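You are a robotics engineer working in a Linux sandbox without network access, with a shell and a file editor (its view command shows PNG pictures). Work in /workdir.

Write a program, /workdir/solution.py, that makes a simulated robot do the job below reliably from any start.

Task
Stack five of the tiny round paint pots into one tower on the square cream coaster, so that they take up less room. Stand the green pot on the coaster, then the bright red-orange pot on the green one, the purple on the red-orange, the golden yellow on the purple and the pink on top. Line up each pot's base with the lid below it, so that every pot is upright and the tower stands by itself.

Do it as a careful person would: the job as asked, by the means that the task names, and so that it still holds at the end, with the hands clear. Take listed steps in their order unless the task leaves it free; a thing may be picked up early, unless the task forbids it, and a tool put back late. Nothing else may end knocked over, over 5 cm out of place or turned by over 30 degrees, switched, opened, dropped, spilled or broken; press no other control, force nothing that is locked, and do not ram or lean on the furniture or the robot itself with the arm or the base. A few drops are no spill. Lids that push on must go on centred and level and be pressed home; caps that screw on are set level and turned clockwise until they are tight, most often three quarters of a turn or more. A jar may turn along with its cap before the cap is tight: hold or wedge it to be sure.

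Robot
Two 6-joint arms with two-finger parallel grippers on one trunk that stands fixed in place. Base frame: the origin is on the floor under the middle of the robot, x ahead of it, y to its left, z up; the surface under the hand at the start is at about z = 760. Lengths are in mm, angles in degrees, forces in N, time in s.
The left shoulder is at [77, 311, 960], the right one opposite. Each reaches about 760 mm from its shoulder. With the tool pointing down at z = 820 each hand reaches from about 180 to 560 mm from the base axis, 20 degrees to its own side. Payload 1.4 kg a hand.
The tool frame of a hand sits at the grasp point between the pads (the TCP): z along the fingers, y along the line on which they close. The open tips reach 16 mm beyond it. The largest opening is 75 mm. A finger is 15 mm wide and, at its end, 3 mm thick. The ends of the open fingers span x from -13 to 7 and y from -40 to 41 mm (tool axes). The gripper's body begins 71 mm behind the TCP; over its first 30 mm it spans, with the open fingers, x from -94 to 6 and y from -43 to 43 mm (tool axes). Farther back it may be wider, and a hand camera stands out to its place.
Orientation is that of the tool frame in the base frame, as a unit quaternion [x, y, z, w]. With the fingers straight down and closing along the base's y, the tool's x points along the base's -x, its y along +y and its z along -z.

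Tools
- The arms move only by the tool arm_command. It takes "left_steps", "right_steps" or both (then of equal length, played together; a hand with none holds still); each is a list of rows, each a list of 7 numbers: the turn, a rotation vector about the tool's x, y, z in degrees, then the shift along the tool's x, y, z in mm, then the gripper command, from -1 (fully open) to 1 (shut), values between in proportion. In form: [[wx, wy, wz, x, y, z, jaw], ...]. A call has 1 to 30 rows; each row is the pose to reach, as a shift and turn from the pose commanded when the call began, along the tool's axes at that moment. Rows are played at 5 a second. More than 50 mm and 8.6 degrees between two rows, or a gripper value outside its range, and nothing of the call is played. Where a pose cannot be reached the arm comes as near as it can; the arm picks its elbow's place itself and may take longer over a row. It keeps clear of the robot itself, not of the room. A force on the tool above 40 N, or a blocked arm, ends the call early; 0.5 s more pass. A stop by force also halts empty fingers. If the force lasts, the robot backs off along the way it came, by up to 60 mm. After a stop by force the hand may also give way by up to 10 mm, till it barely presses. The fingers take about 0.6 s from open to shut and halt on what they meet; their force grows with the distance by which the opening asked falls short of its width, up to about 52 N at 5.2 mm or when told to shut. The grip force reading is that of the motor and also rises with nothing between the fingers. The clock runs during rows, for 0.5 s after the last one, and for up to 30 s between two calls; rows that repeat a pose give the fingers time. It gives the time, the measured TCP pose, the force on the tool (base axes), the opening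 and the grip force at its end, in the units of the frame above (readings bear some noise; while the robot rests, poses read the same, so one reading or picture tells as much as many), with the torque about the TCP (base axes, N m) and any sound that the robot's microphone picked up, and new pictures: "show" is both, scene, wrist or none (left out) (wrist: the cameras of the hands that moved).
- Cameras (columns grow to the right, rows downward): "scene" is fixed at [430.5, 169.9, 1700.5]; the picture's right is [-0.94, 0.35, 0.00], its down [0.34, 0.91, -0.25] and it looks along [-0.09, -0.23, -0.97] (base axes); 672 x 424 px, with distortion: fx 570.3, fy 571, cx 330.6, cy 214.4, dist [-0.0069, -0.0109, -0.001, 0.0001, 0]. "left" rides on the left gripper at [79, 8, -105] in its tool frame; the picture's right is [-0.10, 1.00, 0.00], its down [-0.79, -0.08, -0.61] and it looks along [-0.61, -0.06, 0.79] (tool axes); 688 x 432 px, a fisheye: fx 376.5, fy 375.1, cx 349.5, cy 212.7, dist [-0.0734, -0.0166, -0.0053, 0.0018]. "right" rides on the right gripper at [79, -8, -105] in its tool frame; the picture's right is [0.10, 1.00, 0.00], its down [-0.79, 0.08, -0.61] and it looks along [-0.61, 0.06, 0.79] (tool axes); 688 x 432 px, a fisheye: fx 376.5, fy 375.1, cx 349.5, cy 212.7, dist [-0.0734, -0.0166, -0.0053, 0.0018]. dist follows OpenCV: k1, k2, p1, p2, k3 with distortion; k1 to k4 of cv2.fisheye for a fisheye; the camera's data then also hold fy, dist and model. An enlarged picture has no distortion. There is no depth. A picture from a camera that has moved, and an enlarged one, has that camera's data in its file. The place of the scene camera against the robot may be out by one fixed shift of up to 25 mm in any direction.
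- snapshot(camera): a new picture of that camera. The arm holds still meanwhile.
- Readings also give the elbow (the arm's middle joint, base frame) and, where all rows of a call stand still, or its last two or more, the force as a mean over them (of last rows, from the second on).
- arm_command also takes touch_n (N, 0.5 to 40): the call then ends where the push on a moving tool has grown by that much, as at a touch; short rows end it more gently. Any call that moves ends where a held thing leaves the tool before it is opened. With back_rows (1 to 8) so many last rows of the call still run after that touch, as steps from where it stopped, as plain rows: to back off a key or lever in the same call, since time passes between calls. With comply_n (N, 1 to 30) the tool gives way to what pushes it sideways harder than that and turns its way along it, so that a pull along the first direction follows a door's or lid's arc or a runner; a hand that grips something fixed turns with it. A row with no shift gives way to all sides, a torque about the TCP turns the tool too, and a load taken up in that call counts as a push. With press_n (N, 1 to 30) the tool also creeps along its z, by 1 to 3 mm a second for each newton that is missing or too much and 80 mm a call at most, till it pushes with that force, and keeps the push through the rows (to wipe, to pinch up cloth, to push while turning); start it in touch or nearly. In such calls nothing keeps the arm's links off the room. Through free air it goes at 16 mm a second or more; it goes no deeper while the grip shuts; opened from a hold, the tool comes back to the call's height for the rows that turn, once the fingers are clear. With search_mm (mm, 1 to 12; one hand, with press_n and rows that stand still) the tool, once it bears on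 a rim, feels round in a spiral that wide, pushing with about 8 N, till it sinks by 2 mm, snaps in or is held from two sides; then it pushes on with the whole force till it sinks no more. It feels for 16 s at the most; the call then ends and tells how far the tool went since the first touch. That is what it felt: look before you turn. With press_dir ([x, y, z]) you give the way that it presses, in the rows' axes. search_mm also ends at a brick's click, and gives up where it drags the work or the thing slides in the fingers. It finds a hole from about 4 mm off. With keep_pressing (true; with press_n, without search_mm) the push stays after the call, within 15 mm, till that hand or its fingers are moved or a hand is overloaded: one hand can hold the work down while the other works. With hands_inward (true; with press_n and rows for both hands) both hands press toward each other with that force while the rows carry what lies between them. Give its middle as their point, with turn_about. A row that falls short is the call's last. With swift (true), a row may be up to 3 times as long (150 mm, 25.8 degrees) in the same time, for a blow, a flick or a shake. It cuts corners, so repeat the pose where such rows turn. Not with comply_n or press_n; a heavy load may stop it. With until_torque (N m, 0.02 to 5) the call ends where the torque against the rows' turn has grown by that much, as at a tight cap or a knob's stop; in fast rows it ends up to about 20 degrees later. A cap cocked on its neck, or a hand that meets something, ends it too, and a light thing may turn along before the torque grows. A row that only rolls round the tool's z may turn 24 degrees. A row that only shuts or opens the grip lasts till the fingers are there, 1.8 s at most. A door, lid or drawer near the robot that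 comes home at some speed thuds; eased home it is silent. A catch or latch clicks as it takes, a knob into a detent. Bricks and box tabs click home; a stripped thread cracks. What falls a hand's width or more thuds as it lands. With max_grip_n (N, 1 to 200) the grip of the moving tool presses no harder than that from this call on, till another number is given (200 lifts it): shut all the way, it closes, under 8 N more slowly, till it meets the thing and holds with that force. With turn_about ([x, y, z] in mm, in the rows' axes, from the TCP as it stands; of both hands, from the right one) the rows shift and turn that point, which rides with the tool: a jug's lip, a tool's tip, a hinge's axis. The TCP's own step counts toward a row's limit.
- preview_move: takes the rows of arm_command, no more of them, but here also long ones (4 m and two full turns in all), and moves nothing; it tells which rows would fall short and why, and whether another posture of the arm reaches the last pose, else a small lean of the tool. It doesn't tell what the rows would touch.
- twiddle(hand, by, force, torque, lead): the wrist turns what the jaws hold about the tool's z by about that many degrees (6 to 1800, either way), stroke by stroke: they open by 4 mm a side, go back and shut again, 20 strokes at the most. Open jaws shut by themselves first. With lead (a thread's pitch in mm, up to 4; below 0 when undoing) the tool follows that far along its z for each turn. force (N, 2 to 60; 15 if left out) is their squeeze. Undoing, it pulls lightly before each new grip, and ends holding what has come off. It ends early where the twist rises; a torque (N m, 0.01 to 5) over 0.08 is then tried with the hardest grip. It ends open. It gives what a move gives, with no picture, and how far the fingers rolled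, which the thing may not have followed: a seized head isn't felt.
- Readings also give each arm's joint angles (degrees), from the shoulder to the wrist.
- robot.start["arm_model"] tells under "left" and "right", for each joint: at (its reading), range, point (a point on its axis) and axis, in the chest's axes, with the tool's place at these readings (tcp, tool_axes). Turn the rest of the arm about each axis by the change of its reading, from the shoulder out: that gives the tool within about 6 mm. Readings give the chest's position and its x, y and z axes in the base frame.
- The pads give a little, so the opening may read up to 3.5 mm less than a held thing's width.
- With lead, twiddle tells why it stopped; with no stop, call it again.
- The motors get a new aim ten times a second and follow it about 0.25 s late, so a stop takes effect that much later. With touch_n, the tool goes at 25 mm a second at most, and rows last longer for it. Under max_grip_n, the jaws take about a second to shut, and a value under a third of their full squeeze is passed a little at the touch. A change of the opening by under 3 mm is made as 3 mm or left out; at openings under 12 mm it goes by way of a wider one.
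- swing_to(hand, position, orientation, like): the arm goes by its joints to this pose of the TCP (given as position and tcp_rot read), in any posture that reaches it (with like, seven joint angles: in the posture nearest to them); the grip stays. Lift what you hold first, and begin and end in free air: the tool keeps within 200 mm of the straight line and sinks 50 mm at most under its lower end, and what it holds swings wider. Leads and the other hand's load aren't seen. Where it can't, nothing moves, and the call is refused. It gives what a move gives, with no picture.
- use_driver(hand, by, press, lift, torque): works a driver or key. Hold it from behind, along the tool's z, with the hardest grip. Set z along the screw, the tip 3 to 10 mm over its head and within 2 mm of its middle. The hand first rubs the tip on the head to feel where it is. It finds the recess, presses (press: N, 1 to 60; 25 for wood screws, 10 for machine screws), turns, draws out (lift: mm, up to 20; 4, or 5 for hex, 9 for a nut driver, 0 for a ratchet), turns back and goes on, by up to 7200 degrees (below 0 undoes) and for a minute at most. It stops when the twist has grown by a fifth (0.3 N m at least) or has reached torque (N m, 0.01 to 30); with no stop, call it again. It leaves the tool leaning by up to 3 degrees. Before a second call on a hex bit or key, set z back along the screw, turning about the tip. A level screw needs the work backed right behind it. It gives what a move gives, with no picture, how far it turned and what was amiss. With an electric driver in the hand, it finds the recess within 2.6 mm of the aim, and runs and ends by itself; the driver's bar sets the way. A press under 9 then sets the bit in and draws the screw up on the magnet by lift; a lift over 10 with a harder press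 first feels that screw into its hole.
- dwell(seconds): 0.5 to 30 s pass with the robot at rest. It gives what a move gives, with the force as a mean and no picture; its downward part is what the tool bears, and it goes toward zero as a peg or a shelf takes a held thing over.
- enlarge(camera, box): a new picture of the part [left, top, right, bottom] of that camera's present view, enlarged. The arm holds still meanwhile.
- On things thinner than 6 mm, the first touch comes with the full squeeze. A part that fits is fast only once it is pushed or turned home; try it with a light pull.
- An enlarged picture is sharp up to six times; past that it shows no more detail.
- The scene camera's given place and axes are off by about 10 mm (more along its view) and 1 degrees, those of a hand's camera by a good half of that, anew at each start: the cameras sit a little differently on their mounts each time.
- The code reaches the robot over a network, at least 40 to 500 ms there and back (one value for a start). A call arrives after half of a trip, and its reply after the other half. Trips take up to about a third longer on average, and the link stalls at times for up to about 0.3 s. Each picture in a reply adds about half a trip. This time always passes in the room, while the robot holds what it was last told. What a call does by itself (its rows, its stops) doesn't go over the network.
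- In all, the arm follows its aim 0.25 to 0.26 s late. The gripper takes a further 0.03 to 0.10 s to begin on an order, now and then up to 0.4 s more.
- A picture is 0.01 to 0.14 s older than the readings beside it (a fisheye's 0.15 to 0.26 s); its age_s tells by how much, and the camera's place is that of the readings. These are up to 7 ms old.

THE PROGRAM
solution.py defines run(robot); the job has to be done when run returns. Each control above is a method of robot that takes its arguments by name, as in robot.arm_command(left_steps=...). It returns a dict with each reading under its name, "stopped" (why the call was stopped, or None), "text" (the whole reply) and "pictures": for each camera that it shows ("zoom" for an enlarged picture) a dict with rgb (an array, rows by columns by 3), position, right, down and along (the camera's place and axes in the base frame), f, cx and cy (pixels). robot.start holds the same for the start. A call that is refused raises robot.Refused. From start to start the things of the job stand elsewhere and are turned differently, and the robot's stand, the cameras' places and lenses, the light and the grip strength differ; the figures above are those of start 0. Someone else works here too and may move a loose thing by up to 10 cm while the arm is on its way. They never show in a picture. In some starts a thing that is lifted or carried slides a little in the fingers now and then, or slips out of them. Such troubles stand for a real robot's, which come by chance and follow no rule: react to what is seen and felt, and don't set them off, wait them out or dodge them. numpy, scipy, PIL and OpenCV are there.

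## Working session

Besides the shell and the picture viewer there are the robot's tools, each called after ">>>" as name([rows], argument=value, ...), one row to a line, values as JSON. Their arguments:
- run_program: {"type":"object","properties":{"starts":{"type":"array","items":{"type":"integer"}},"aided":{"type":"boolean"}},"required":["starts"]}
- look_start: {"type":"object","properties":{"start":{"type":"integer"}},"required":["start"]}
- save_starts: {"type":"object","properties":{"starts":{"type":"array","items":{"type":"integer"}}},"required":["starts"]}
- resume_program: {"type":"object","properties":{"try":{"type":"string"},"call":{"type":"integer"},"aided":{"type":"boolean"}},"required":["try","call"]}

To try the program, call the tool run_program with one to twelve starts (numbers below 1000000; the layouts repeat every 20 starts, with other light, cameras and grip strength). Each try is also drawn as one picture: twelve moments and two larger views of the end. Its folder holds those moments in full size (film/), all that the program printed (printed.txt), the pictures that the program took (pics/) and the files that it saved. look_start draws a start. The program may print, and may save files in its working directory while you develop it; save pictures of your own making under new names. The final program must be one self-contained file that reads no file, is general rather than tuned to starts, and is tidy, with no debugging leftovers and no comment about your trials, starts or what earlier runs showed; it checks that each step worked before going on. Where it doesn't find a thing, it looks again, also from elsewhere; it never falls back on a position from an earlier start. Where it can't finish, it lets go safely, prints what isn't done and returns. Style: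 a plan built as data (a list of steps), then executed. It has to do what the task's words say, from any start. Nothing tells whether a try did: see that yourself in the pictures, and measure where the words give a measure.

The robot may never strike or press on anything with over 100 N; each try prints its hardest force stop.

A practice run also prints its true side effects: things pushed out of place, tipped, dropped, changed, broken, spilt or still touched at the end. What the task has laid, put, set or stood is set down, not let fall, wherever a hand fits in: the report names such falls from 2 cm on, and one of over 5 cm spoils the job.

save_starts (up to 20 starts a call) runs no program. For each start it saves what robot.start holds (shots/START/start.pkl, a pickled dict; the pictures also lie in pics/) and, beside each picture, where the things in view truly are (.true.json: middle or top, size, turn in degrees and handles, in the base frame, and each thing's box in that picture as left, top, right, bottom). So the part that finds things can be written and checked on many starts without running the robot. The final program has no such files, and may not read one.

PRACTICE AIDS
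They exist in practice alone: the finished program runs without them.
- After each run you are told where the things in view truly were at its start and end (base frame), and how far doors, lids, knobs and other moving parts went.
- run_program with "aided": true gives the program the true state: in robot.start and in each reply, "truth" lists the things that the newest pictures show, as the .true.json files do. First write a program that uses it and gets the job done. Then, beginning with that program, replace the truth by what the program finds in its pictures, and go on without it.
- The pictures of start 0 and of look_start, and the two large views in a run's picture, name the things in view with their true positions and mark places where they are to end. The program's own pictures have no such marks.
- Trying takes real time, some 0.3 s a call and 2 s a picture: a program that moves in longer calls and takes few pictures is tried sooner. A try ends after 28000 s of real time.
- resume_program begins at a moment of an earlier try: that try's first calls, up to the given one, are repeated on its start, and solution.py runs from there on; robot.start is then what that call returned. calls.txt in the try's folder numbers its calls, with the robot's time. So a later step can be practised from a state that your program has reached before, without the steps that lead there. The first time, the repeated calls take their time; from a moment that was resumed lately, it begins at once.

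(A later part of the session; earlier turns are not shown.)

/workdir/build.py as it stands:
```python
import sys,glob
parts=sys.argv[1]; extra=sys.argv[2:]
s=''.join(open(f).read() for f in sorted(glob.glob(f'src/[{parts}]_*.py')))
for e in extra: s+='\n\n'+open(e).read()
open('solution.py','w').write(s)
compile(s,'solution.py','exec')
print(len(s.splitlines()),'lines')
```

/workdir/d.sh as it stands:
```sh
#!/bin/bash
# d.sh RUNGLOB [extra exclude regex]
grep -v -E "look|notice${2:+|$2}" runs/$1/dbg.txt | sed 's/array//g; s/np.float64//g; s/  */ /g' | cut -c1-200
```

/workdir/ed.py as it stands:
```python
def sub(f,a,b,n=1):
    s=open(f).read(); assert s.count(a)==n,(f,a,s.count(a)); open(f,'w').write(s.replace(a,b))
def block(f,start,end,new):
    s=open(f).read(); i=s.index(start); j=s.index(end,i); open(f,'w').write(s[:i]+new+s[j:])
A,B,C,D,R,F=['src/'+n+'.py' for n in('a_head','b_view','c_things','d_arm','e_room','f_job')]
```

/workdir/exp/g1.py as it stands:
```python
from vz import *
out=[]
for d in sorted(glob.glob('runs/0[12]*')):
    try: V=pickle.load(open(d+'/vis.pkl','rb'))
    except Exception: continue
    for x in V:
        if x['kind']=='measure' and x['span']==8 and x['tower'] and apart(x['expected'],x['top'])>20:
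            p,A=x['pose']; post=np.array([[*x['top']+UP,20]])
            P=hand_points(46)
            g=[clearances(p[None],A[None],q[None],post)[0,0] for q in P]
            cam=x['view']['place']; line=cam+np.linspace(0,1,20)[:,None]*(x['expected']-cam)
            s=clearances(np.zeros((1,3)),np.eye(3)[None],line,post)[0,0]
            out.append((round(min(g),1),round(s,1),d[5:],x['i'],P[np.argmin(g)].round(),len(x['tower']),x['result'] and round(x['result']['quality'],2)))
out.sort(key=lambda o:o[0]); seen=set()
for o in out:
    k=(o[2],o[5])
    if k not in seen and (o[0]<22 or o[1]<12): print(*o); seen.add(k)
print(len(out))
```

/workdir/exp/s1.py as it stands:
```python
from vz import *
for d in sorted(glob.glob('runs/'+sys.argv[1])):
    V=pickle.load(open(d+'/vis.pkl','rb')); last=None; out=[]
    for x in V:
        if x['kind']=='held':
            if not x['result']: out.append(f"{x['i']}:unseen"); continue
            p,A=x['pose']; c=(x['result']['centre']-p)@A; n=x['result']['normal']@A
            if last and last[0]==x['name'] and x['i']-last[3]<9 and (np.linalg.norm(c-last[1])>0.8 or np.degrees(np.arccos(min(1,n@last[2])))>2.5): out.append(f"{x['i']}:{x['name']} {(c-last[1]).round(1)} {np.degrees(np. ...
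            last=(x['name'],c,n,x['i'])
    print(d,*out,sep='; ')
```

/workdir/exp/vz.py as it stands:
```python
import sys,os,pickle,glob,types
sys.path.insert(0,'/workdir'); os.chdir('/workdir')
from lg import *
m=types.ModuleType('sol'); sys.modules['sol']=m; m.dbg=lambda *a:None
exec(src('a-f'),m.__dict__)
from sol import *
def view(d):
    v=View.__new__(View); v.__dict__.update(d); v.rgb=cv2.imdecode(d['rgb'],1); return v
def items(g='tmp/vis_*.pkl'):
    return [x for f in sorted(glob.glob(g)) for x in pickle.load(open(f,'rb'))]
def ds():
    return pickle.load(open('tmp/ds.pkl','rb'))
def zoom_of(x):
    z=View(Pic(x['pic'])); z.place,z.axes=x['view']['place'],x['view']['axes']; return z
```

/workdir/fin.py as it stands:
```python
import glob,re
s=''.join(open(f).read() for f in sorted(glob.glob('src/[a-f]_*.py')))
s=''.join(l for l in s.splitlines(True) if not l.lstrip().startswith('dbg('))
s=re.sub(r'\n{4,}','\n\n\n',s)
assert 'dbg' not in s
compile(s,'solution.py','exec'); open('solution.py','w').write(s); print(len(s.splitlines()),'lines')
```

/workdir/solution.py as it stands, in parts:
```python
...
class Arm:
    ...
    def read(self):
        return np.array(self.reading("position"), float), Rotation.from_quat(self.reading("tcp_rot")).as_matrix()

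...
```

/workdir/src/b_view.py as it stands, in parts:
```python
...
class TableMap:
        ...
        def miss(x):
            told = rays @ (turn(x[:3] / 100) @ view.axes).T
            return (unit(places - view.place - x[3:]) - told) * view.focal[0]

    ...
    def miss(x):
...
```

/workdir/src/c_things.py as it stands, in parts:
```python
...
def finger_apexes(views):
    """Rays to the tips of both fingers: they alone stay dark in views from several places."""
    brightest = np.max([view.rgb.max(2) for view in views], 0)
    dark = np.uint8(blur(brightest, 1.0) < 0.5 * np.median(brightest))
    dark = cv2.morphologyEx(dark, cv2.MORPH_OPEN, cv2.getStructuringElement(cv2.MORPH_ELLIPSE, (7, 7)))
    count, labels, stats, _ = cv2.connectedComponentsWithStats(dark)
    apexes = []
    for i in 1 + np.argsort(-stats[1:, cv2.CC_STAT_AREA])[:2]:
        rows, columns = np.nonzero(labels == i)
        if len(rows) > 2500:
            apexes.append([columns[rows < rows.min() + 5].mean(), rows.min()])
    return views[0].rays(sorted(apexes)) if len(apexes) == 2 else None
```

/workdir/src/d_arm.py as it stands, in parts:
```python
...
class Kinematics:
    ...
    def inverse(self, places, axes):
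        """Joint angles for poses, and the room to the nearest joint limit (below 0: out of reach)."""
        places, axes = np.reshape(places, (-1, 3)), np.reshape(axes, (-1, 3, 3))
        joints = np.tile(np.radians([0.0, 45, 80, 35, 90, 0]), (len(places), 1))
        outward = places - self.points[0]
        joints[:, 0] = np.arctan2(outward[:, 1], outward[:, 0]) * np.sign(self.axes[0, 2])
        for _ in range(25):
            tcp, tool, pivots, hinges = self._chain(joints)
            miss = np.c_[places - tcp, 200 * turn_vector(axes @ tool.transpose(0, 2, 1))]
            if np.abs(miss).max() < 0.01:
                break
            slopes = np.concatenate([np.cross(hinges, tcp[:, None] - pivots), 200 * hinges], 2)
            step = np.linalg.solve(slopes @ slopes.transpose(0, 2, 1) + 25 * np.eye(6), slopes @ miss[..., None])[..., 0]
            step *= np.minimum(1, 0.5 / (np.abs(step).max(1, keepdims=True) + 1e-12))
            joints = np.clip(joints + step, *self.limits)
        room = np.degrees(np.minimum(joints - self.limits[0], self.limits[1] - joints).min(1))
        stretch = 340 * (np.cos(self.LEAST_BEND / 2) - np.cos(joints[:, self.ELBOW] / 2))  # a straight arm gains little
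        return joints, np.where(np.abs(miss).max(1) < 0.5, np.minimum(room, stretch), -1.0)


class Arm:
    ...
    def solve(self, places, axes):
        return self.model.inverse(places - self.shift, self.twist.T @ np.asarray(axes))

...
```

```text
truly, at the end (base frame, mm): green paint pot middle [429.0, -42.0, 777.0], turned -125.0 degrees; square clay coaster middle [430.0, -42.0, 764.0], turned 15.0 degrees; orange paint pot middle [429.0, -42.0, 797.0], turned 135.0 degrees; purple paint pot middle [429.0, -42.0, 817.0], turned 135.0 degrees; yellow paint pot middle [430.0, -43.0, 837.0], turned 135.0 degrees; pink paint pot middle [431.0, -42.0, 857.0], turned 145.0 degrees; damp clay cup middle [276.0, -565.0, 789.0], turned 135.0 degrees; ware board middle [262.0, -573.0, 764.0], turned 135.0 degrees; damp clay bowl middle [309.0, -639.0, 785.0], turned 135.0 degrees; wooden potter's rib middle [105.0, -572.0, 762.0], turned 155.0 degrees; wire loop tool middle [198.0, -662.0, 765.0], turned 139.0 degrees; rubber stamp middle [120.0, -679.0, 799.0], turned 149.0 degrees; dial middle [28.0, -636.0, 808.0], turned to 0.0 degrees (shut 0.0, open 355.0); kitchen timer middle [28.0, -636.0, 777.0], turned -165.0 degrees; brown paint pot lid middle [471.0, -612.0, 779.0], turned to -0.0 degrees (shut 0.0, open 150.0); lid middle [477.0, -325.0, 868.0], turned 135.0 degrees
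truly, parts that move: green paint pot lid turns from 0 (shut) to 150 (open) degrees: -0 at the start, -0 to -0 on the way, -0 at the end; tea light carton lid turns from 0 (shut) to 170 (open) degrees: -0 at the start, -0 to -0 on the way, -0 at the end; yellow paint pot lid turns from 0 (shut) to 150 (open) degrees: -0 at the start, -0 to -0 on the way, -0 at the end; purple paint pot lid turns from 0 (shut) to 150 (open) degrees: -0 at the start, -0 to -0 on the way, -0 at the end; pink paint pot lid turns from 0 (shut) to 150 (open) degrees: -0 at the start, -0 to -0 on the way, -0 at the end; orange paint pot lid turns from 0 (shut) to 150 (open) degrees: -0 at the start, -0 to -0 on the way, -0 at the end; brown paint pot lid turns from 0 (shut) to 150 (open) degrees: -0 at the start, -0 to -0 on the way, -0 at the end; dial turns from 0 (shut) to 355 (open) degrees: 0 at the start, 0 to 0 on the way, 0 at the end
The five pots stand in one tower.

start 149: the program ran to its end; ended at 460 s after 303 calls; force stops 0; side effects: none; picture: runs/026_start149/film.png
truly, at the start (base frame, mm): green paint pot middle [361.0, 64.0, 769.0], turned 135.0 degrees; square clay coaster middle [371.0, -185.0, 764.0], turned 67.0 degrees; orange paint pot middle [552.0, -99.0, 769.0], turned 135.0 degrees; purple paint pot middle [445.0, 49.0, 769.0], turned 135.0 degrees; yellow paint pot middle [332.0, -21.0, 769.0], turned 135.0 degrees; pink paint pot middle [495.0, -156.0, 769.0], turned 135.0 degrees; green paint pot lid middle [361.0, 63.0, 779.0], turned to -0.0 degrees (shut 0.0, open 150.0); tea light carton lid middle [347.0, -364.0, 829.0], turned to -0.0 degrees (shut 0.0, open 170.0); yellow paint pot lid middle [333.0, -22.0,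 779.0], turned to -0.0 degrees (shut 0.0, open 150.0); purple paint pot lid middle [446.0, 49.0, 779.0], turned to -0.0 degrees (shut 0.0, open 150.0); lid middle [406.0, -395.0, 868.0], turned 135.0 degrees; tea light carton middle [346.0, -362.0, 794.0], turned 125.0 degrees; oil bottle middle [406.0, -395.0, 816.0], turned 135.0 degrees; pink paint pot lid middle [495.0, -156.0, 779.0], turned to -0.0 degrees (shut 0.0, open 150.0); toffee bag middle [489.0, -355.0, 785.0], turned 120.0 degrees; sticky note pad middle [572.0, -291.0, 784.0], turned 130.0 degrees
truly, at the end (base frame, mm): green paint pot middle [373.0, -184.0, 777.0], turned 137.0 degrees; square clay coaster middle [371.0, -185.0, 764.0], turned 67.0 degrees; orange paint pot middle [373.0, -184.0, 797.0], turned 130.0 degrees; purple paint pot middle [373.0, -184.0, 817.0], turned -164.0 degrees; yellow paint pot middle [373.0, -184.0, 837.0], turned 135.0 degrees; pink paint pot middle [374.0, -185.0, 857.0], turned 135.0 degrees; lid middle [406.0, -395.0, 868.0], turned 135.0 degrees; tea light carton lid middle [347.0, -364.0, 829.0], turned to -0.0 degrees (shut 0.0, open 170.0); damp clay cup middle [206.0, -636.0, 789.0], turned 135.0 degrees; tea light carton middle [346.0, -362.0, 794.0], turned 125.0 degrees; oil bottle middle [406.0, -395.0, 816.0], turned 135.0 degrees; ware board middle [191.0, -643.0, 764.0], turned 135.0 degrees; damp clay bowl middle [238.0, -709.0, 785.0], turned 135.0 degrees; craft moss middle [456.0, -464.0, 772.0], turned 135.0 degrees; wooden bead middle [473.0, -512.0, 769.0], turned 135.0 degrees; brown paint pot lid middle [400.0, -683.0, 779.0], turned to -0.0 degrees (shut 0.0, open 150.0)
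truly, parts that move: green paint pot lid turns from 0 (shut) to 150 (open) degrees: -0 at the start, -0 to -0 on the way, -0 at the end; tea light carton lid turns from 0 (shut) to 170 (open) degrees: -0 at the start, -0 to -0 on the way, -0 at the end; yellow paint pot lid turns from 0 (shut) to 150 (open) degrees: -0 at the start, -0 to -0 on the way, -0 at the end; purple paint pot lid turns from 0 (shut) to 150 (open) degrees: -0 at the start, -0 to -0 on the way, -0 at the end; pink paint pot lid turns from 0 (shut) to 150 (open) degrees: -0 at the start, -0 to -0 on the way, -0 at the end; orange paint pot lid turns from 0 (shut) to 150 (open) degrees: -0 at the start, -0 to -0 on the way, -0 at the end; brown paint pot lid turns from 0 (shut) to 150 (open) degrees: -0 at the start, -0 to -0 on the way, -0 at the end
Setback at 'approach': the pink pot is not where it was.
The five pots stand in one tower.

start 150: the program ran to its end; ended at 435 s after 301 calls; force stops 0; side effects: none; picture: runs/026_start150/film.png
truly, at the start (base frame, mm): green paint pot middle [361.0, 64.0, 769.0], turned 135.0 degrees; square clay coaster middle [484.0, -30.0, 764.0], turned -137.0 degrees; orange paint pot middle [552.0, -99.0, 769.0], turned 135.0 degrees; purple paint pot middle [445.0, 49.0, 769.0], turned 135.0 degrees; yellow paint pot middle [332.0, -21.0, 769.0], turned 135.0 degrees; pink paint pot middle [495.0, -156.0, 769.0], turned 135.0 degrees; green paint pot lid middle [361.0, 63.0, 779.0], turned to -0.0 degrees (shut 0.0, open 150.0); yellow paint pot lid middle [333.0, -22.0, 779.0], turned to -0.0 degrees (shut 0.0, open 150.0); purple paint pot lid middle [446.0, 49.0, 779.0], turned to -0.0 degrees (shut 0.0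, open 150.0); tea light carton lid middle [347.0, -364.0, 829.0], turned to -0.0 degrees (shut 0.0, open 170.0); lid middle [406.0, -395.0, 868.0], turned 135.0 degrees; pink paint pot lid middle [495.0, -156.0, 779.0], turned to -0.0 degrees (shut 0.0, open 150.0); tea light carton middle [346.0, -362.0, 794.0], turned 125.0 degrees; oil bottle middle [406.0, -395.0, 816.0], turned 135.0 degrees; orange paint pot lid middle [552.0, -99.0, 779.0], turned to -0.0 degrees (shut 0.0, open 150.0); toffee bag middle [489.0, -355.0, 785.0], turned 120.0 degrees
truly, at the end (base frame, mm): green paint pot middle [483.0, -30.0, 777.0], turned 135.0 degrees; square clay coaster middle [484.0, -30.0, 764.0], turned -137.0 degrees; orange paint pot middle [484.0, -30.0, 797.0], turned 135.0 degrees; purple paint pot middle [483.0, -31.0, 817.0], turned 135.0 degrees; yellow paint pot middle [482.0, -31.0, 837.0], turned 90.0 degrees; pink paint pot middle [483.0, -31.0, 857.0], turned 145.0 degrees; lid middle [406.0, -395.0, 868.0], turned 135.0 degrees; damp clay cup middle [206.0, -636.0, 789.0], turned 135.0 degrees; tea light carton lid middle [347.0, -364.0, 829.0], turned to -0.0 degrees (shut 0.0, open 170.0); ware board middle [191.0, -643.0, 764.0], turned 135.0 degrees; oil bottle middle [406.0, -395.0, 816.0], turned 135.0 degrees; tea light carton middle [346.0, -362.0, 794.0], turned 125.0 degrees; damp clay bowl middle [238.0, -709.0, 785.0], turned 135.0 degrees; brown paint pot lid middle [400.0, -683.0, 779.0], turned to -0.0 degrees (shut 0.0, open 150.0); craft moss middle [456.0, -464.0, 772.0], turned 135.0 degrees; brown paint pot middle [400.0, -682.0, 769.0], turned 135.0 degrees
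truly, parts that move: green paint pot lid turns from 0 (shut) to 150 (open) degrees: -0 at the start, -0 to -0 on the way, -0 at the end; yellow paint pot lid turns from 0 (shut) to 150 (open) degrees: -0 at the start, -0 to -0 on the way, -0 at the end; purple paint pot lid turns from 0 (shut) to 150 (open) degrees: -0 at the start, -0 to -0 on the way, -0 at the end; tea light carton lid turns from 0 (shut) to 170 (open) degrees: -0 at the start, -0 to -0 on the way, -0 at the end; pink paint pot lid turns from 0 (shut) to 150 (open) degrees: -0 at the start, -0 to -0 on the way, -0 at the end; orange paint pot lid turns from 0 (shut) to 150 (open) degrees: -0 at the start, -0 to -0 on the way, -0 at the end; brown paint pot lid turns from 0 (shut) to 150 (open) degrees: -0 at the start, -0 to -0 on the way, -0 at the end
Setback at 'grip': the red-orange pot is not well between the fingers.
Setback at 'approach': the yellow pot is not where it was.
The five pots stand in one tower.

start 151: the program ran to its end; ended at 408 s after 267 calls; force stops 0; side effects: none; picture: runs/026_start151/film.png
truly, at the start (base frame, mm): green paint pot middle [431.0, 134.0, 769.0], turned 135.0 degrees; square clay coaster middle [467.0, -40.0, 764.0], turned 93.0 degrees; orange paint pot middle [622.0, -28.0, 769.0], turned 135.0 degrees; purple paint pot middle [516.0, 120.0, 769.0], turned 135.0 degrees; yellow paint pot middle [403.0, 49.0, 769.0], turned 135.0 degrees; pink paint pot middle [566.0, -85.0, 769.0], turned 135.0 degrees; tea light carton lid middle [418.0, -293.0, 829.0], turned to -0.0 degrees (shut 0.0, open 170.0); tea light carton middle [417.0, -292.0, 794.0], turned 125.0 degrees; lid middle [477.0, -325.0, 868.0], turned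 135.0 degrees; oil bottle middle [477.0, -325.0, 816.0], turned 135.0 degrees; yellow paint pot lid middle [403.0, 49.0, 779.0], turned to -0.0 degrees (shut 0.0, open 150.0); green paint pot lid middle [432.0, 134.0, 779.0], turned to -0.0 degrees (shut 0.0, open 150.0); pink paint pot lid middle [566.0, -85.0, 779.0], turned to -0.0 degrees (shut 0.0, open 150.0); toffee bag middle [560.0, -285.0, 785.0], turned 120.0 degrees; purple paint pot lid middle [517.0, 120.0, 779.0], turned to -0.0 degrees (shut 0.0, open 150.0); sticky note pad middle [643.0, -220.0, 784.0], turned 130.0 degrees
truly, at the end (base frame, mm): green paint pot middle [466.0, -40.0, 777.0], turned 138.0 degrees; square clay coaster middle [467.0, -40.0, 764.0], turned 93.0 degrees; orange paint pot middle [466.0, -40.0, 797.0], turned 140.0 degrees; purple paint pot middle [468.0, -42.0, 817.0], turned 131.0 degrees; yellow paint pot middle [468.0, -42.0, 837.0], turned 72.0 degrees; pink paint pot middle [469.0, -41.0, 857.0], turned 136.0 degrees; damp clay cup middle [276.0, -565.0, 789.0], turned 135.0 degrees; ware board middle [262.0, -573.0, 764.0], turned 135.0 degrees; damp clay bowl middle [309.0, -639.0, 785.0], turned 135.0 degrees; wooden potter's rib middle [105.0, -572.0, 762.0], turned 155.0 degrees; wire loop tool middle [198.0, -662.0, 765.0], turned 139.0 degrees; rubber stamp middle [120.0, -679.0, 799.0], turned 149.0 degrees; dial middle [28.0, -636.0, 808.0], turned to 0.0 degrees (shut 0.0, open 355.0); kitchen timer middle [28.0, -636.0, 777.0], turned -165.0 degrees; ware card middle [194.0, -767.0, 760.0], turned 126.0 degrees; brown paint pot lid middle [471.0, -612.0, 779.0], turned to -0.0 degrees (shut 0.0, open 150.0)
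truly, parts that move: tea light carton lid turns from 0 (shut) to 170 (open) degrees: -0 at the start, -0 to -0 on the way, -0 at the end; yellow paint pot lid turns from 0 (shut) to 150 (open) degrees: -0 at the start, -0 to -0 on the way, -0 at the end; green paint pot lid turns from 0 (shut) to 150 (open) degrees: -0 at the start, -0 to -0 on the way, -0 at the end; pink paint pot lid turns from 0 (shut) to 150 (open) degrees: -0 at the start, -0 to -0 on the way, -0 at the end; purple paint pot lid turns from 0 (shut) to 150 (open) degrees: -0 at the start, -0 to -0 on the way, -0 at the end; orange paint pot lid turns from 0 (shut) to 150 (open) degrees: -0 at the start, -0 to -0 on the way, -0 at the end; brown paint pot lid turns from 0 (shut) to 150 (open) degrees: -0 at the start, -0 to -0 on the way, -0 at the end; dial turns from 0 (shut) to 355 (open) degrees: 0 at the start, 0 to 0 on the way, 0 at the end
The five pots stand in one tower.

start 152: the program ran to its end; ended at 502 s after 281 calls; force stops 0; side effects: none; picture: runs/026_start152/film.png
truly, at the start (base frame, mm): green paint pot middle [396.0, 99.0, 769.0], turned 135.0 degrees; square clay coaster middle [400.0, -67.0, 764.0], turned 111.0 degrees; orange paint pot middle [587.0, -64.0, 769.0], turned 135.0 degrees; purple paint pot middle [481.0, 85.0, 769.0], turned 135.0 degrees; yellow paint pot middle [368.0, 14.0, 769.0], turned 135.0 degrees; pink paint pot middle [530.0, -120.0, 769.0], turned 135.0 degrees; green paint pot lid middle [396.0, 99.0, 779.0], turned to -0.0 degrees (shut 0.0, open 150.0); yellow paint pot lid middle [368.0, 14.0, 779.0], turned to -0.0 degrees (shut 0.0, open 150.0); purple paint pot lid middle [481.0, 84.0, 779.0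], turned to -0.0 degrees (shut 0.0, open 150.0); tea light carton lid middle [382.0, -329.0, 829.0], turned to -0.0 degrees (shut 0.0, open 170.0); pink paint pot lid middle [531.0, -121.0, 779.0], turned to -0.0 degrees (shut 0.0, open 150.0); orange paint pot lid middle [587.0, -64.0, 779.0], turned to -0.0 degrees (shut 0.0, open 150.0); tea light carton middle [381.0, -327.0, 794.0], turned 125.0 degrees; lid middle [442.0, -360.0, 868.0], turned 135.0 degrees; oil bottle middle [442.0, -360.0, 816.0], turned 135.0 degrees; toffee bag middle [525.0, -320.0, 785.0], turned 120.0 degrees
truly, at the end (base frame, mm): green paint pot middle [398.0, -67.0, 777.0], turned -157.0 degrees; square clay coaster middle [400.0, -67.0, 764.0], turned 111.0 degrees; orange paint pot middle [398.0, -68.0, 797.0], turned 136.0 degrees; purple paint pot middle [398.0, -68.0, 817.0], turned 35.0 degrees; yellow paint pot middle [398.0, -68.0, 837.0], turned 136.0 degrees; pink paint pot middle [397.0, -69.0, 857.0], turned 135.0 degrees; damp clay cup middle [241.0, -600.0, 789.0], turned 135.0 degrees; ware board middle [226.0, -608.0, 764.0], turned 135.0 degrees; damp clay bowl middle [274.0, -674.0, 785.0], turned 135.0 degrees; lid middle [442.0, -360.0, 868.0], turned 135.0 degrees; wire loop tool middle [163.0, -697.0, 765.0], turned 139.0 degrees; wooden potter's rib middle [70.0, -608.0, 762.0], turned 155.0 degrees; tea light carton lid middle [382.0, -329.0, 829.0], turned to -0.0 degrees (shut 0.0, open 170.0); brown paint pot lid middle [435.0, -647.0, 779.0], turned to -0.0 degrees (shut 0.0, open 150.0); rubber stamp middle [85.0, -714.0, 799.0], turned 149.0 degrees; brown paint pot middle [435.0, -647.0, 769.0], turned 135.0 degrees
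truly, parts that move: green paint pot lid turns from 0 (shut) to 150 (open) degrees: -0 at the start, -0 to -0 on the way, -0 at the end; yellow paint pot lid turns from 0 (shut) to 150 (open) degrees: -0 at the start, -0 to -0 on the way, -0 at the end; purple paint pot lid turns from 0 (shut) to 150 (open) degrees: -0 at the start, -0 to -0 on the way, -0 at the end; tea light carton lid turns from 0 (shut) to 170 (open) degrees: -0 at the start, -0 to -0 on the way, -0 at the end; pink paint pot lid turns from 0 (shut) to 150 (open) degrees: -0 at the start, -0 to -0 on the way, 0 at the end; orange paint pot lid turns from 0 (shut) to 150 (open) degrees: -0 at the start, -0 to -0 on the way, -0 at the end; brown paint pot lid turns from 0 (shut) to 150 (open) degrees: -0 at the start, -0 to -0 on the way, -0 at the end
The five pots stand in one tower.

start 153: the program ran to its end; ended at 455 s after 314 calls; force stops 0; side effects: none; picture: runs/026_start153/film.png
truly, at the start (base frame, mm): green paint pot middle [396.0, 99.0, 769.0], turned 135.0 degrees; square clay coaster middle [389.0, -141.0, 764.0], turned 161.0 degrees; orange paint pot middle [587.0, -64.0, 769.0], turned 135.0 degrees; purple paint pot middle [481.0, 85.0, 769.0], turned 135.0 degrees; yellow paint pot middle [368.0, 14.0, 769.0], turned 135.0 degrees; pink paint pot middle [530.0, -120.0, 769.0], turned 135.0 degrees; green paint pot lid middle [396.0, 99.0, 779.0], turned to -0.0 degrees (shut 0.0, open 150.0); purple paint pot lid middle [481.0, 84.0, 779.0], turned to -0.0 degrees (shut 0.0, open 150.0); yellow paint pot lid middle [368.0, 14.0, 779.0], turned to -0.0 degrees (shut 0.0, open 150.0); tea light carton lid middle [382.0, -329.0, 829.0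], turned to -0.0 degrees (shut 0.0, open 170.0); lid middle [442.0, -360.0, 868.0], turned 135.0 degrees; tea light carton middle [381.0, -327.0, 794.0], turned 125.0 degrees; oil bottle middle [442.0, -360.0, 816.0], turned 135.0 degrees; pink paint pot lid middle [531.0, -121.0, 779.0], turned to -0.0 degrees (shut 0.0, open 150.0); toffee bag middle [525.0, -320.0, 785.0], turned 120.0 degrees; orange paint pot lid middle [587.0, -64.0, 779.0], turned to -0.0 degrees (shut 0.0, open 150.0)
truly, at the end (base frame, mm): green paint pot middle [388.0, -142.0, 777.0], turned 135.0 degrees; square clay coaster middle [389.0, -141.0, 764.0], turned 161.0 degrees; orange paint pot middle [387.0, -142.0, 797.0], turned 135.0 degrees; purple paint pot middle [388.0, -142.0, 817.0], turned 135.0 degrees; yellow paint pot middle [387.0, -142.0, 837.0], turned 135.0 degrees; pink paint pot middle [387.0, -143.0, 857.0], turned 136.0 degrees; damp clay cup middle [241.0, -600.0, 789.0], turned 135.0 degrees; ware board middle [226.0, -608.0, 764.0], turned 135.0 degrees; damp clay bowl middle [274.0, -674.0, 785.0], turned 135.0 degrees; wooden potter's rib middle [70.0, -608.0, 762.0], turned 155.0 degrees; wire loop tool middle [163.0, -697.0, 765.0], turned 139.0 degrees; lid middle [442.0, -360.0, 868.0], turned 135.0 degrees; rubber stamp middle [85.0, -714.0, 799.0], turned 149.0 degrees; tea light carton lid middle [382.0, -329.0, 829.0], turned to -0.0 degrees (shut 0.0, open 170.0); dial middle [-7.0, -672.0, 808.0], turned to 0.0 degrees (shut 0.0, open 355.0); brown paint pot lid middle [435.0, -647.0, 779.0], turned to -0.0 degrees (shut 0.0, open 150.0)
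truly, parts that move: green paint pot lid turns from 0 (shut) to 150 (open) degrees: -0 at the start, -0 to -0 on the way, -0 at the end; purple paint pot lid turns from 0 (shut) to 150 (open) degrees: -0 at the start, -0 to -0 on the way, -0 at the end; yellow paint pot lid turns from 0 (shut) to 150 (open) degrees: -0 at the start, -0 to -0 on the way, -0 at the end; tea light carton lid turns from 0 (shut) to 170 (open) degrees: -0 at the start, -0 to -0 on the way, -0 at the end; pink paint pot lid turns from 0 (shut) to 150 (open) degrees: -0 at the start, -0 to -0 on the way, -0 at the end; orange paint pot lid turns from 0 (shut) to 150 (open) degrees: -0 at the start, -0 to -0 on the way, -0 at the end; brown paint pot lid turns from 0 (shut) to 150 (open) degrees: -0 at the start, -0 to -0 on the way, -0 at the end; dial turns from 0 (shut) to 355 (open) degrees: 0 at the start, 0 to 0 on the way, 0 at the end
The five pots stand in one tower.
```

```bash
cd /workdir; grep -E "scale|TROUBLE|Trace|None$" runs/026*/dbg.txt | grep -v "measure" | sed 's/runs.026_start//; s/.dbg.txt//' | cut -c1-120; grep -h CHECK runs/026*/dbg.txt | sed 's/.*\[ *\([-0-9. ]*\)\]$/\1/' | awk '{d=sqrt($1*$1+$2*$2); if(d>1.6)print d}' | tr '\n' ' '; echo; cd exp; python3 s1.py '02[56]*' | tail -20; python3 g1.py | grep 026
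```

```text
140:[45] TROUBLE the green pot is not where it was 
140:[57] scale 1.0089751236444797
141:[45] scale 1.0000570536045845
142:[44] TROUBLE the green pot is not where it was 
142:[56] scale 1.0107544502286574
143:[47] TROUBLE the green pot is not where it was 
143:[56] scale 1.0017367497286291
143:[137] TROUBLE the red-orange pot is not seen to stand true 
143:[326] TROUBLE the pink pot is not well between the fingers 
145:[44] TROUBLE the green pot is not where it was 
145:[54] scale 1.0036919006460259
146:[45] scale 1.0182556140519123
148:[47] scale 1.0053754168175142
149:[44] scale 1.004086557222773
149:[216] TROUBLE the pink pot is not where it was 
150:[45] scale 1.0077578077519591
150:[107] TROUBLE the red-orange pot is not well between the fingers 
150:[215] TROUBLE the yellow pot is not where it was 
151:[50] scale 1.0166296847465572
152:[46] scale 1.0032268921783638
152:[78] below None
153:[47] scale 0.9962507589724596
1.70857 2.99553 1.96413 2.17276 
runs/025_start103; 206:yellow [2.4 0.1 2.1] 0deg
runs/025_start116
runs/025_start144
runs/025_start147; 131:red-orange [ 2.1 -0.3 -2.1] 3deg; 135:red-orange [-2.2  0.2  2.2] 3deg; 143:red-orange [ 1.  -0.1 -1. ] 2deg; 147:red-orange [ 0.8 -0.2 -0.8] 1deg; 151:red-orange [-2.4  0.4  2.5] 2deg; 155:red-orange [ 0.5 -0.1 -0.7] 1deg
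runs/026_start140; 177:purple [ 1.6 -0.   2.2] 0deg
runs/026_start141; 157:purple [3.1 0.  3.5] 2deg
runs/026_start142
runs/026_start143; 124:red-orange [ 0.5  0.  -0.8] 0deg; 128:red-orange [-0.7 -0.1  1.1] 0deg
runs/026_start145; 135:red-orange [ 0.6 -0.   0.9] 3deg
runs/026_start146
runs/026_start148
runs/026_start149; 68:green [ 0.6 -0.   1.4] 3deg; 104:red-orange [ 2.2 -0.   4.6] 0deg; 284:pink [ 0.5 -0.1 -0.6] 0deg
runs/026_start150
runs/026_start151; 117:red-orange [ 1.3 -0.   1.6] 1deg; 126:red-orange [ 2.5 -0.   2.2] 0deg; 153:purple [ 1.9 -0.   2.8] 2deg
runs/026_start152; 66:green [0.8 0.  0.1] 3deg; 112:red-orange [0.  0.  0.7] 3deg
runs/026_start153
23.1 11.2 026_start143 111 [  98.    0. -103.] 1 0.63
```

```bash
cd /workdir && n=$(grep -m1 "TROUBLE the red-orange" runs/026_start143/dbg.txt | sed 's/\[\([0-9]*\)\].*/\1/'); ./d.sh 026_start143 | awk -F'[][]' -v n=$n '$2>=n-14 && $2<=n' | cut -c1-170; echo; n=$(grep -m1 "TROUBLE the pink" runs/026_start143/dbg.txt | sed 's/\[\([0-9]*\)\].*/\1/'); ./d.sh 026_start143 | awk -F'[][]' -v n=$n '$2>=n-12 && $2<=n' | cut -c1-170; echo; n=$(grep -m1 "TROUBLE the red" runs/026_start150/dbg.txt | sed 's/\[\([0-9]*\)\].*/\1/'); ./d.sh 026_start150 | awk -F'[][]' -v n=$n '$2>=n-12 && $2<=n' | cut -c1-170
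```

```text
[124] held (([-1.21, -0.29, 5.86]), ([-0.65, -0.01, -0.76]), 0.2, 0.61) 24.4
[124] lower 14.0 [-0.07 0.68 17.76] [0.2, -0.7, -0.1]
[128] held (([-1.94, -0.36, 6.96]), ([-0.64, -0.01, -0.76]), 0.1, 0.62) 24.4
[128] below (0.53, ([-0.28, 0.25, 0. ]))
[128] lower 5.0 [ 1.71 -0.29 5.2 ] [-2.5, 1.2, -0.1]
[132] held (([-1.56, -0.31, 6.35]), ([-0.65, -0.01, -0.76]), 0.2, 0.61) 24.4
[132] below (0.49, ([0.01, 0.01, 0. ]))
[132] lower 1.5 [-0.31 0.76 1.93] [-2.7, 2.0, -0.6]
[134] STEP check ['red-orange']
[137] measure None (([542.33, 33.38, 807.62]), ([-2.96, 0.46, -0.16]), 0.69, 'red-orange')
[137] CHECK red-orange [-2.96 0.46 -0.16]
[137] TROUBLE the red-orange pot is not seen to stand true 
[137] STEP let_go []

[316] measure None (([575.16, -87.65, 779.56]), ([ 0.15, -0.28, -0.37]), 0.8, 'pink')
[320] measure None (([575.02, -87.55, 779.71]), ([-0.14, 0.1 , 0.15]), 0.71, 'pink')
[320] descend [ 1.85 -0.04 1.53]
[324] held (([ 4.15, -0.35, 11.01]), ([-0.59, 0. , -0.8 ]), 0.3, 0.55) 24.4
[326] TROUBLE the pink pot is not well between the fingers 
[326] STEP let_go []

[97] measure None (([547.37, -93.28, 779.5 ]), ([ 0.09, -0.01, 0.09]), 0.89, 'red-orange')
[101] measure None (([547.34, -93.17, 779.3 ]), ([-0.03, 0.11, -0.2 ]), 0.9, 'red-orange')
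[101] descend [-0.52 0.7 -0.64]
[105] held (([ 0.58, -0.63, 2.27]), ([-0.03, 0.05, -1. ]), 3.4, 0.68) 24.6
[107] TROUBLE the red-orange pot is not well between the fingers 
[107] STEP let_go []
```

```bash
cd /workdir && python3 fin.py && python3 - <<'E'
import ast,re,collections
s=open('solution.py').read(); t=ast.parse(s)
names=collections.Counter(re.findall(r'[A-Za-z_]\w*',s))
for n in ast.walk(t):
    if isinstance(n,(ast.FunctionDef,ast.ClassDef)) and names[n.name]<2: print('unused def',n.name)
    if isinstance(n,ast.Name) and isinstance(n.ctx,ast.Store) and names[n.id]<2: print('unused',n.id)
    if isinstance(n,ast.Attribute) and isinstance(n.ctx,ast.Store) and names[n.attr]<2: print('unused attr',n.attr)
    if isinstance(n,ast.FunctionDef):
        st={x.id for x in ast.walk(n) if isinstance(x,ast.Name) and isinstance(x.ctx,ast.Store)}|{a.arg for a in n.args.args}
        ld={x.id for x in ast.walk(n) if isinstance(x,ast.Name) and isinstance(x.ctx,ast.Load)}
        if st-ld-{'_','self'}: print(n.name,st-ld-{'_','self'})
for i,l in enumerate(s.splitlines(),1):
    if len(l)>120: print(i,len(l),l[:80])
    if '#' in l and '"#' not in l and not l.startswith('# ---'): print('   ',l[l.index('#'):])
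E
```

```text
1346 lines
finger_apexes {'count'}
unused def run
    # taken for whatever else stands on the table
    # the pale ring round a lid
    # the disc of paint within that ring
    # tool frame; y counts from the inner face
    # where the lid's middle sits in the tool frame
    # and where it sits when the arm is at full stretch
    # the cost of a pose that is out of reach or has no room
    # of the hand that took it
    # half the light's, half the paint's
580 121             step = np.linalg.solve(slopes @ slopes.transpose(0, 2, 1) + 25 * np.
    # a straight arm gains little
    # how far each joint trails its aim
    # from the pose read to the true one
    # friction alone can stop an outstretched arm; the next look tells where it is
    # the floor has no table before it
    # the scene camera's view, posed in the map's frame
    # the lids of those whose place is known
    # where the others were
    # poses of a hand in which something went wrong
    # the one at work; the other is parked
    # how the hand is turned for the next pick or setting down
    # the lid of the held pot, in the tool frame
    # -- looking
    # in its place, it is mostly hidden by the hand
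    # -- choosing poses
    # -- moving a pot
    # -- getting to know the table
    # -- steps
    # glare or another thing may only have hidden it
    # a ring seen from close by is the finest yardstick
    # leaning fingers leave a pot a little short
    # that pot has passed its check
    # what the solvers raise when a picture gives them too little
```

```bash
cd /workdir && python3 - <<'E'
from ed import *
sub(C,"    count, labels, stats, _ = cv2.connectedComponentsWithStats(dark)","    _, labels, stats, _ = cv2.connectedComponentsWithStats(dark)")
sub(D,'''            step = np.linalg.solve(slopes @ slopes.transpose(0, 2, 1) + 25 * np.eye(6), slopes @ miss[..., None])[..., 0]
''','''            damped = slopes @ slopes.transpose(0, 2, 1) + 25 * np.eye(6)
            step = np.linalg.solve(damped, slopes @ miss[..., None])[..., 0]
''')
E
python3 build.py a-f devwrap.py; du -sh runs; df -h /workdir | tail -1
```

```text
1417 lines
15G	runs
/dev/vda        252G   18G   64G  22% /
```

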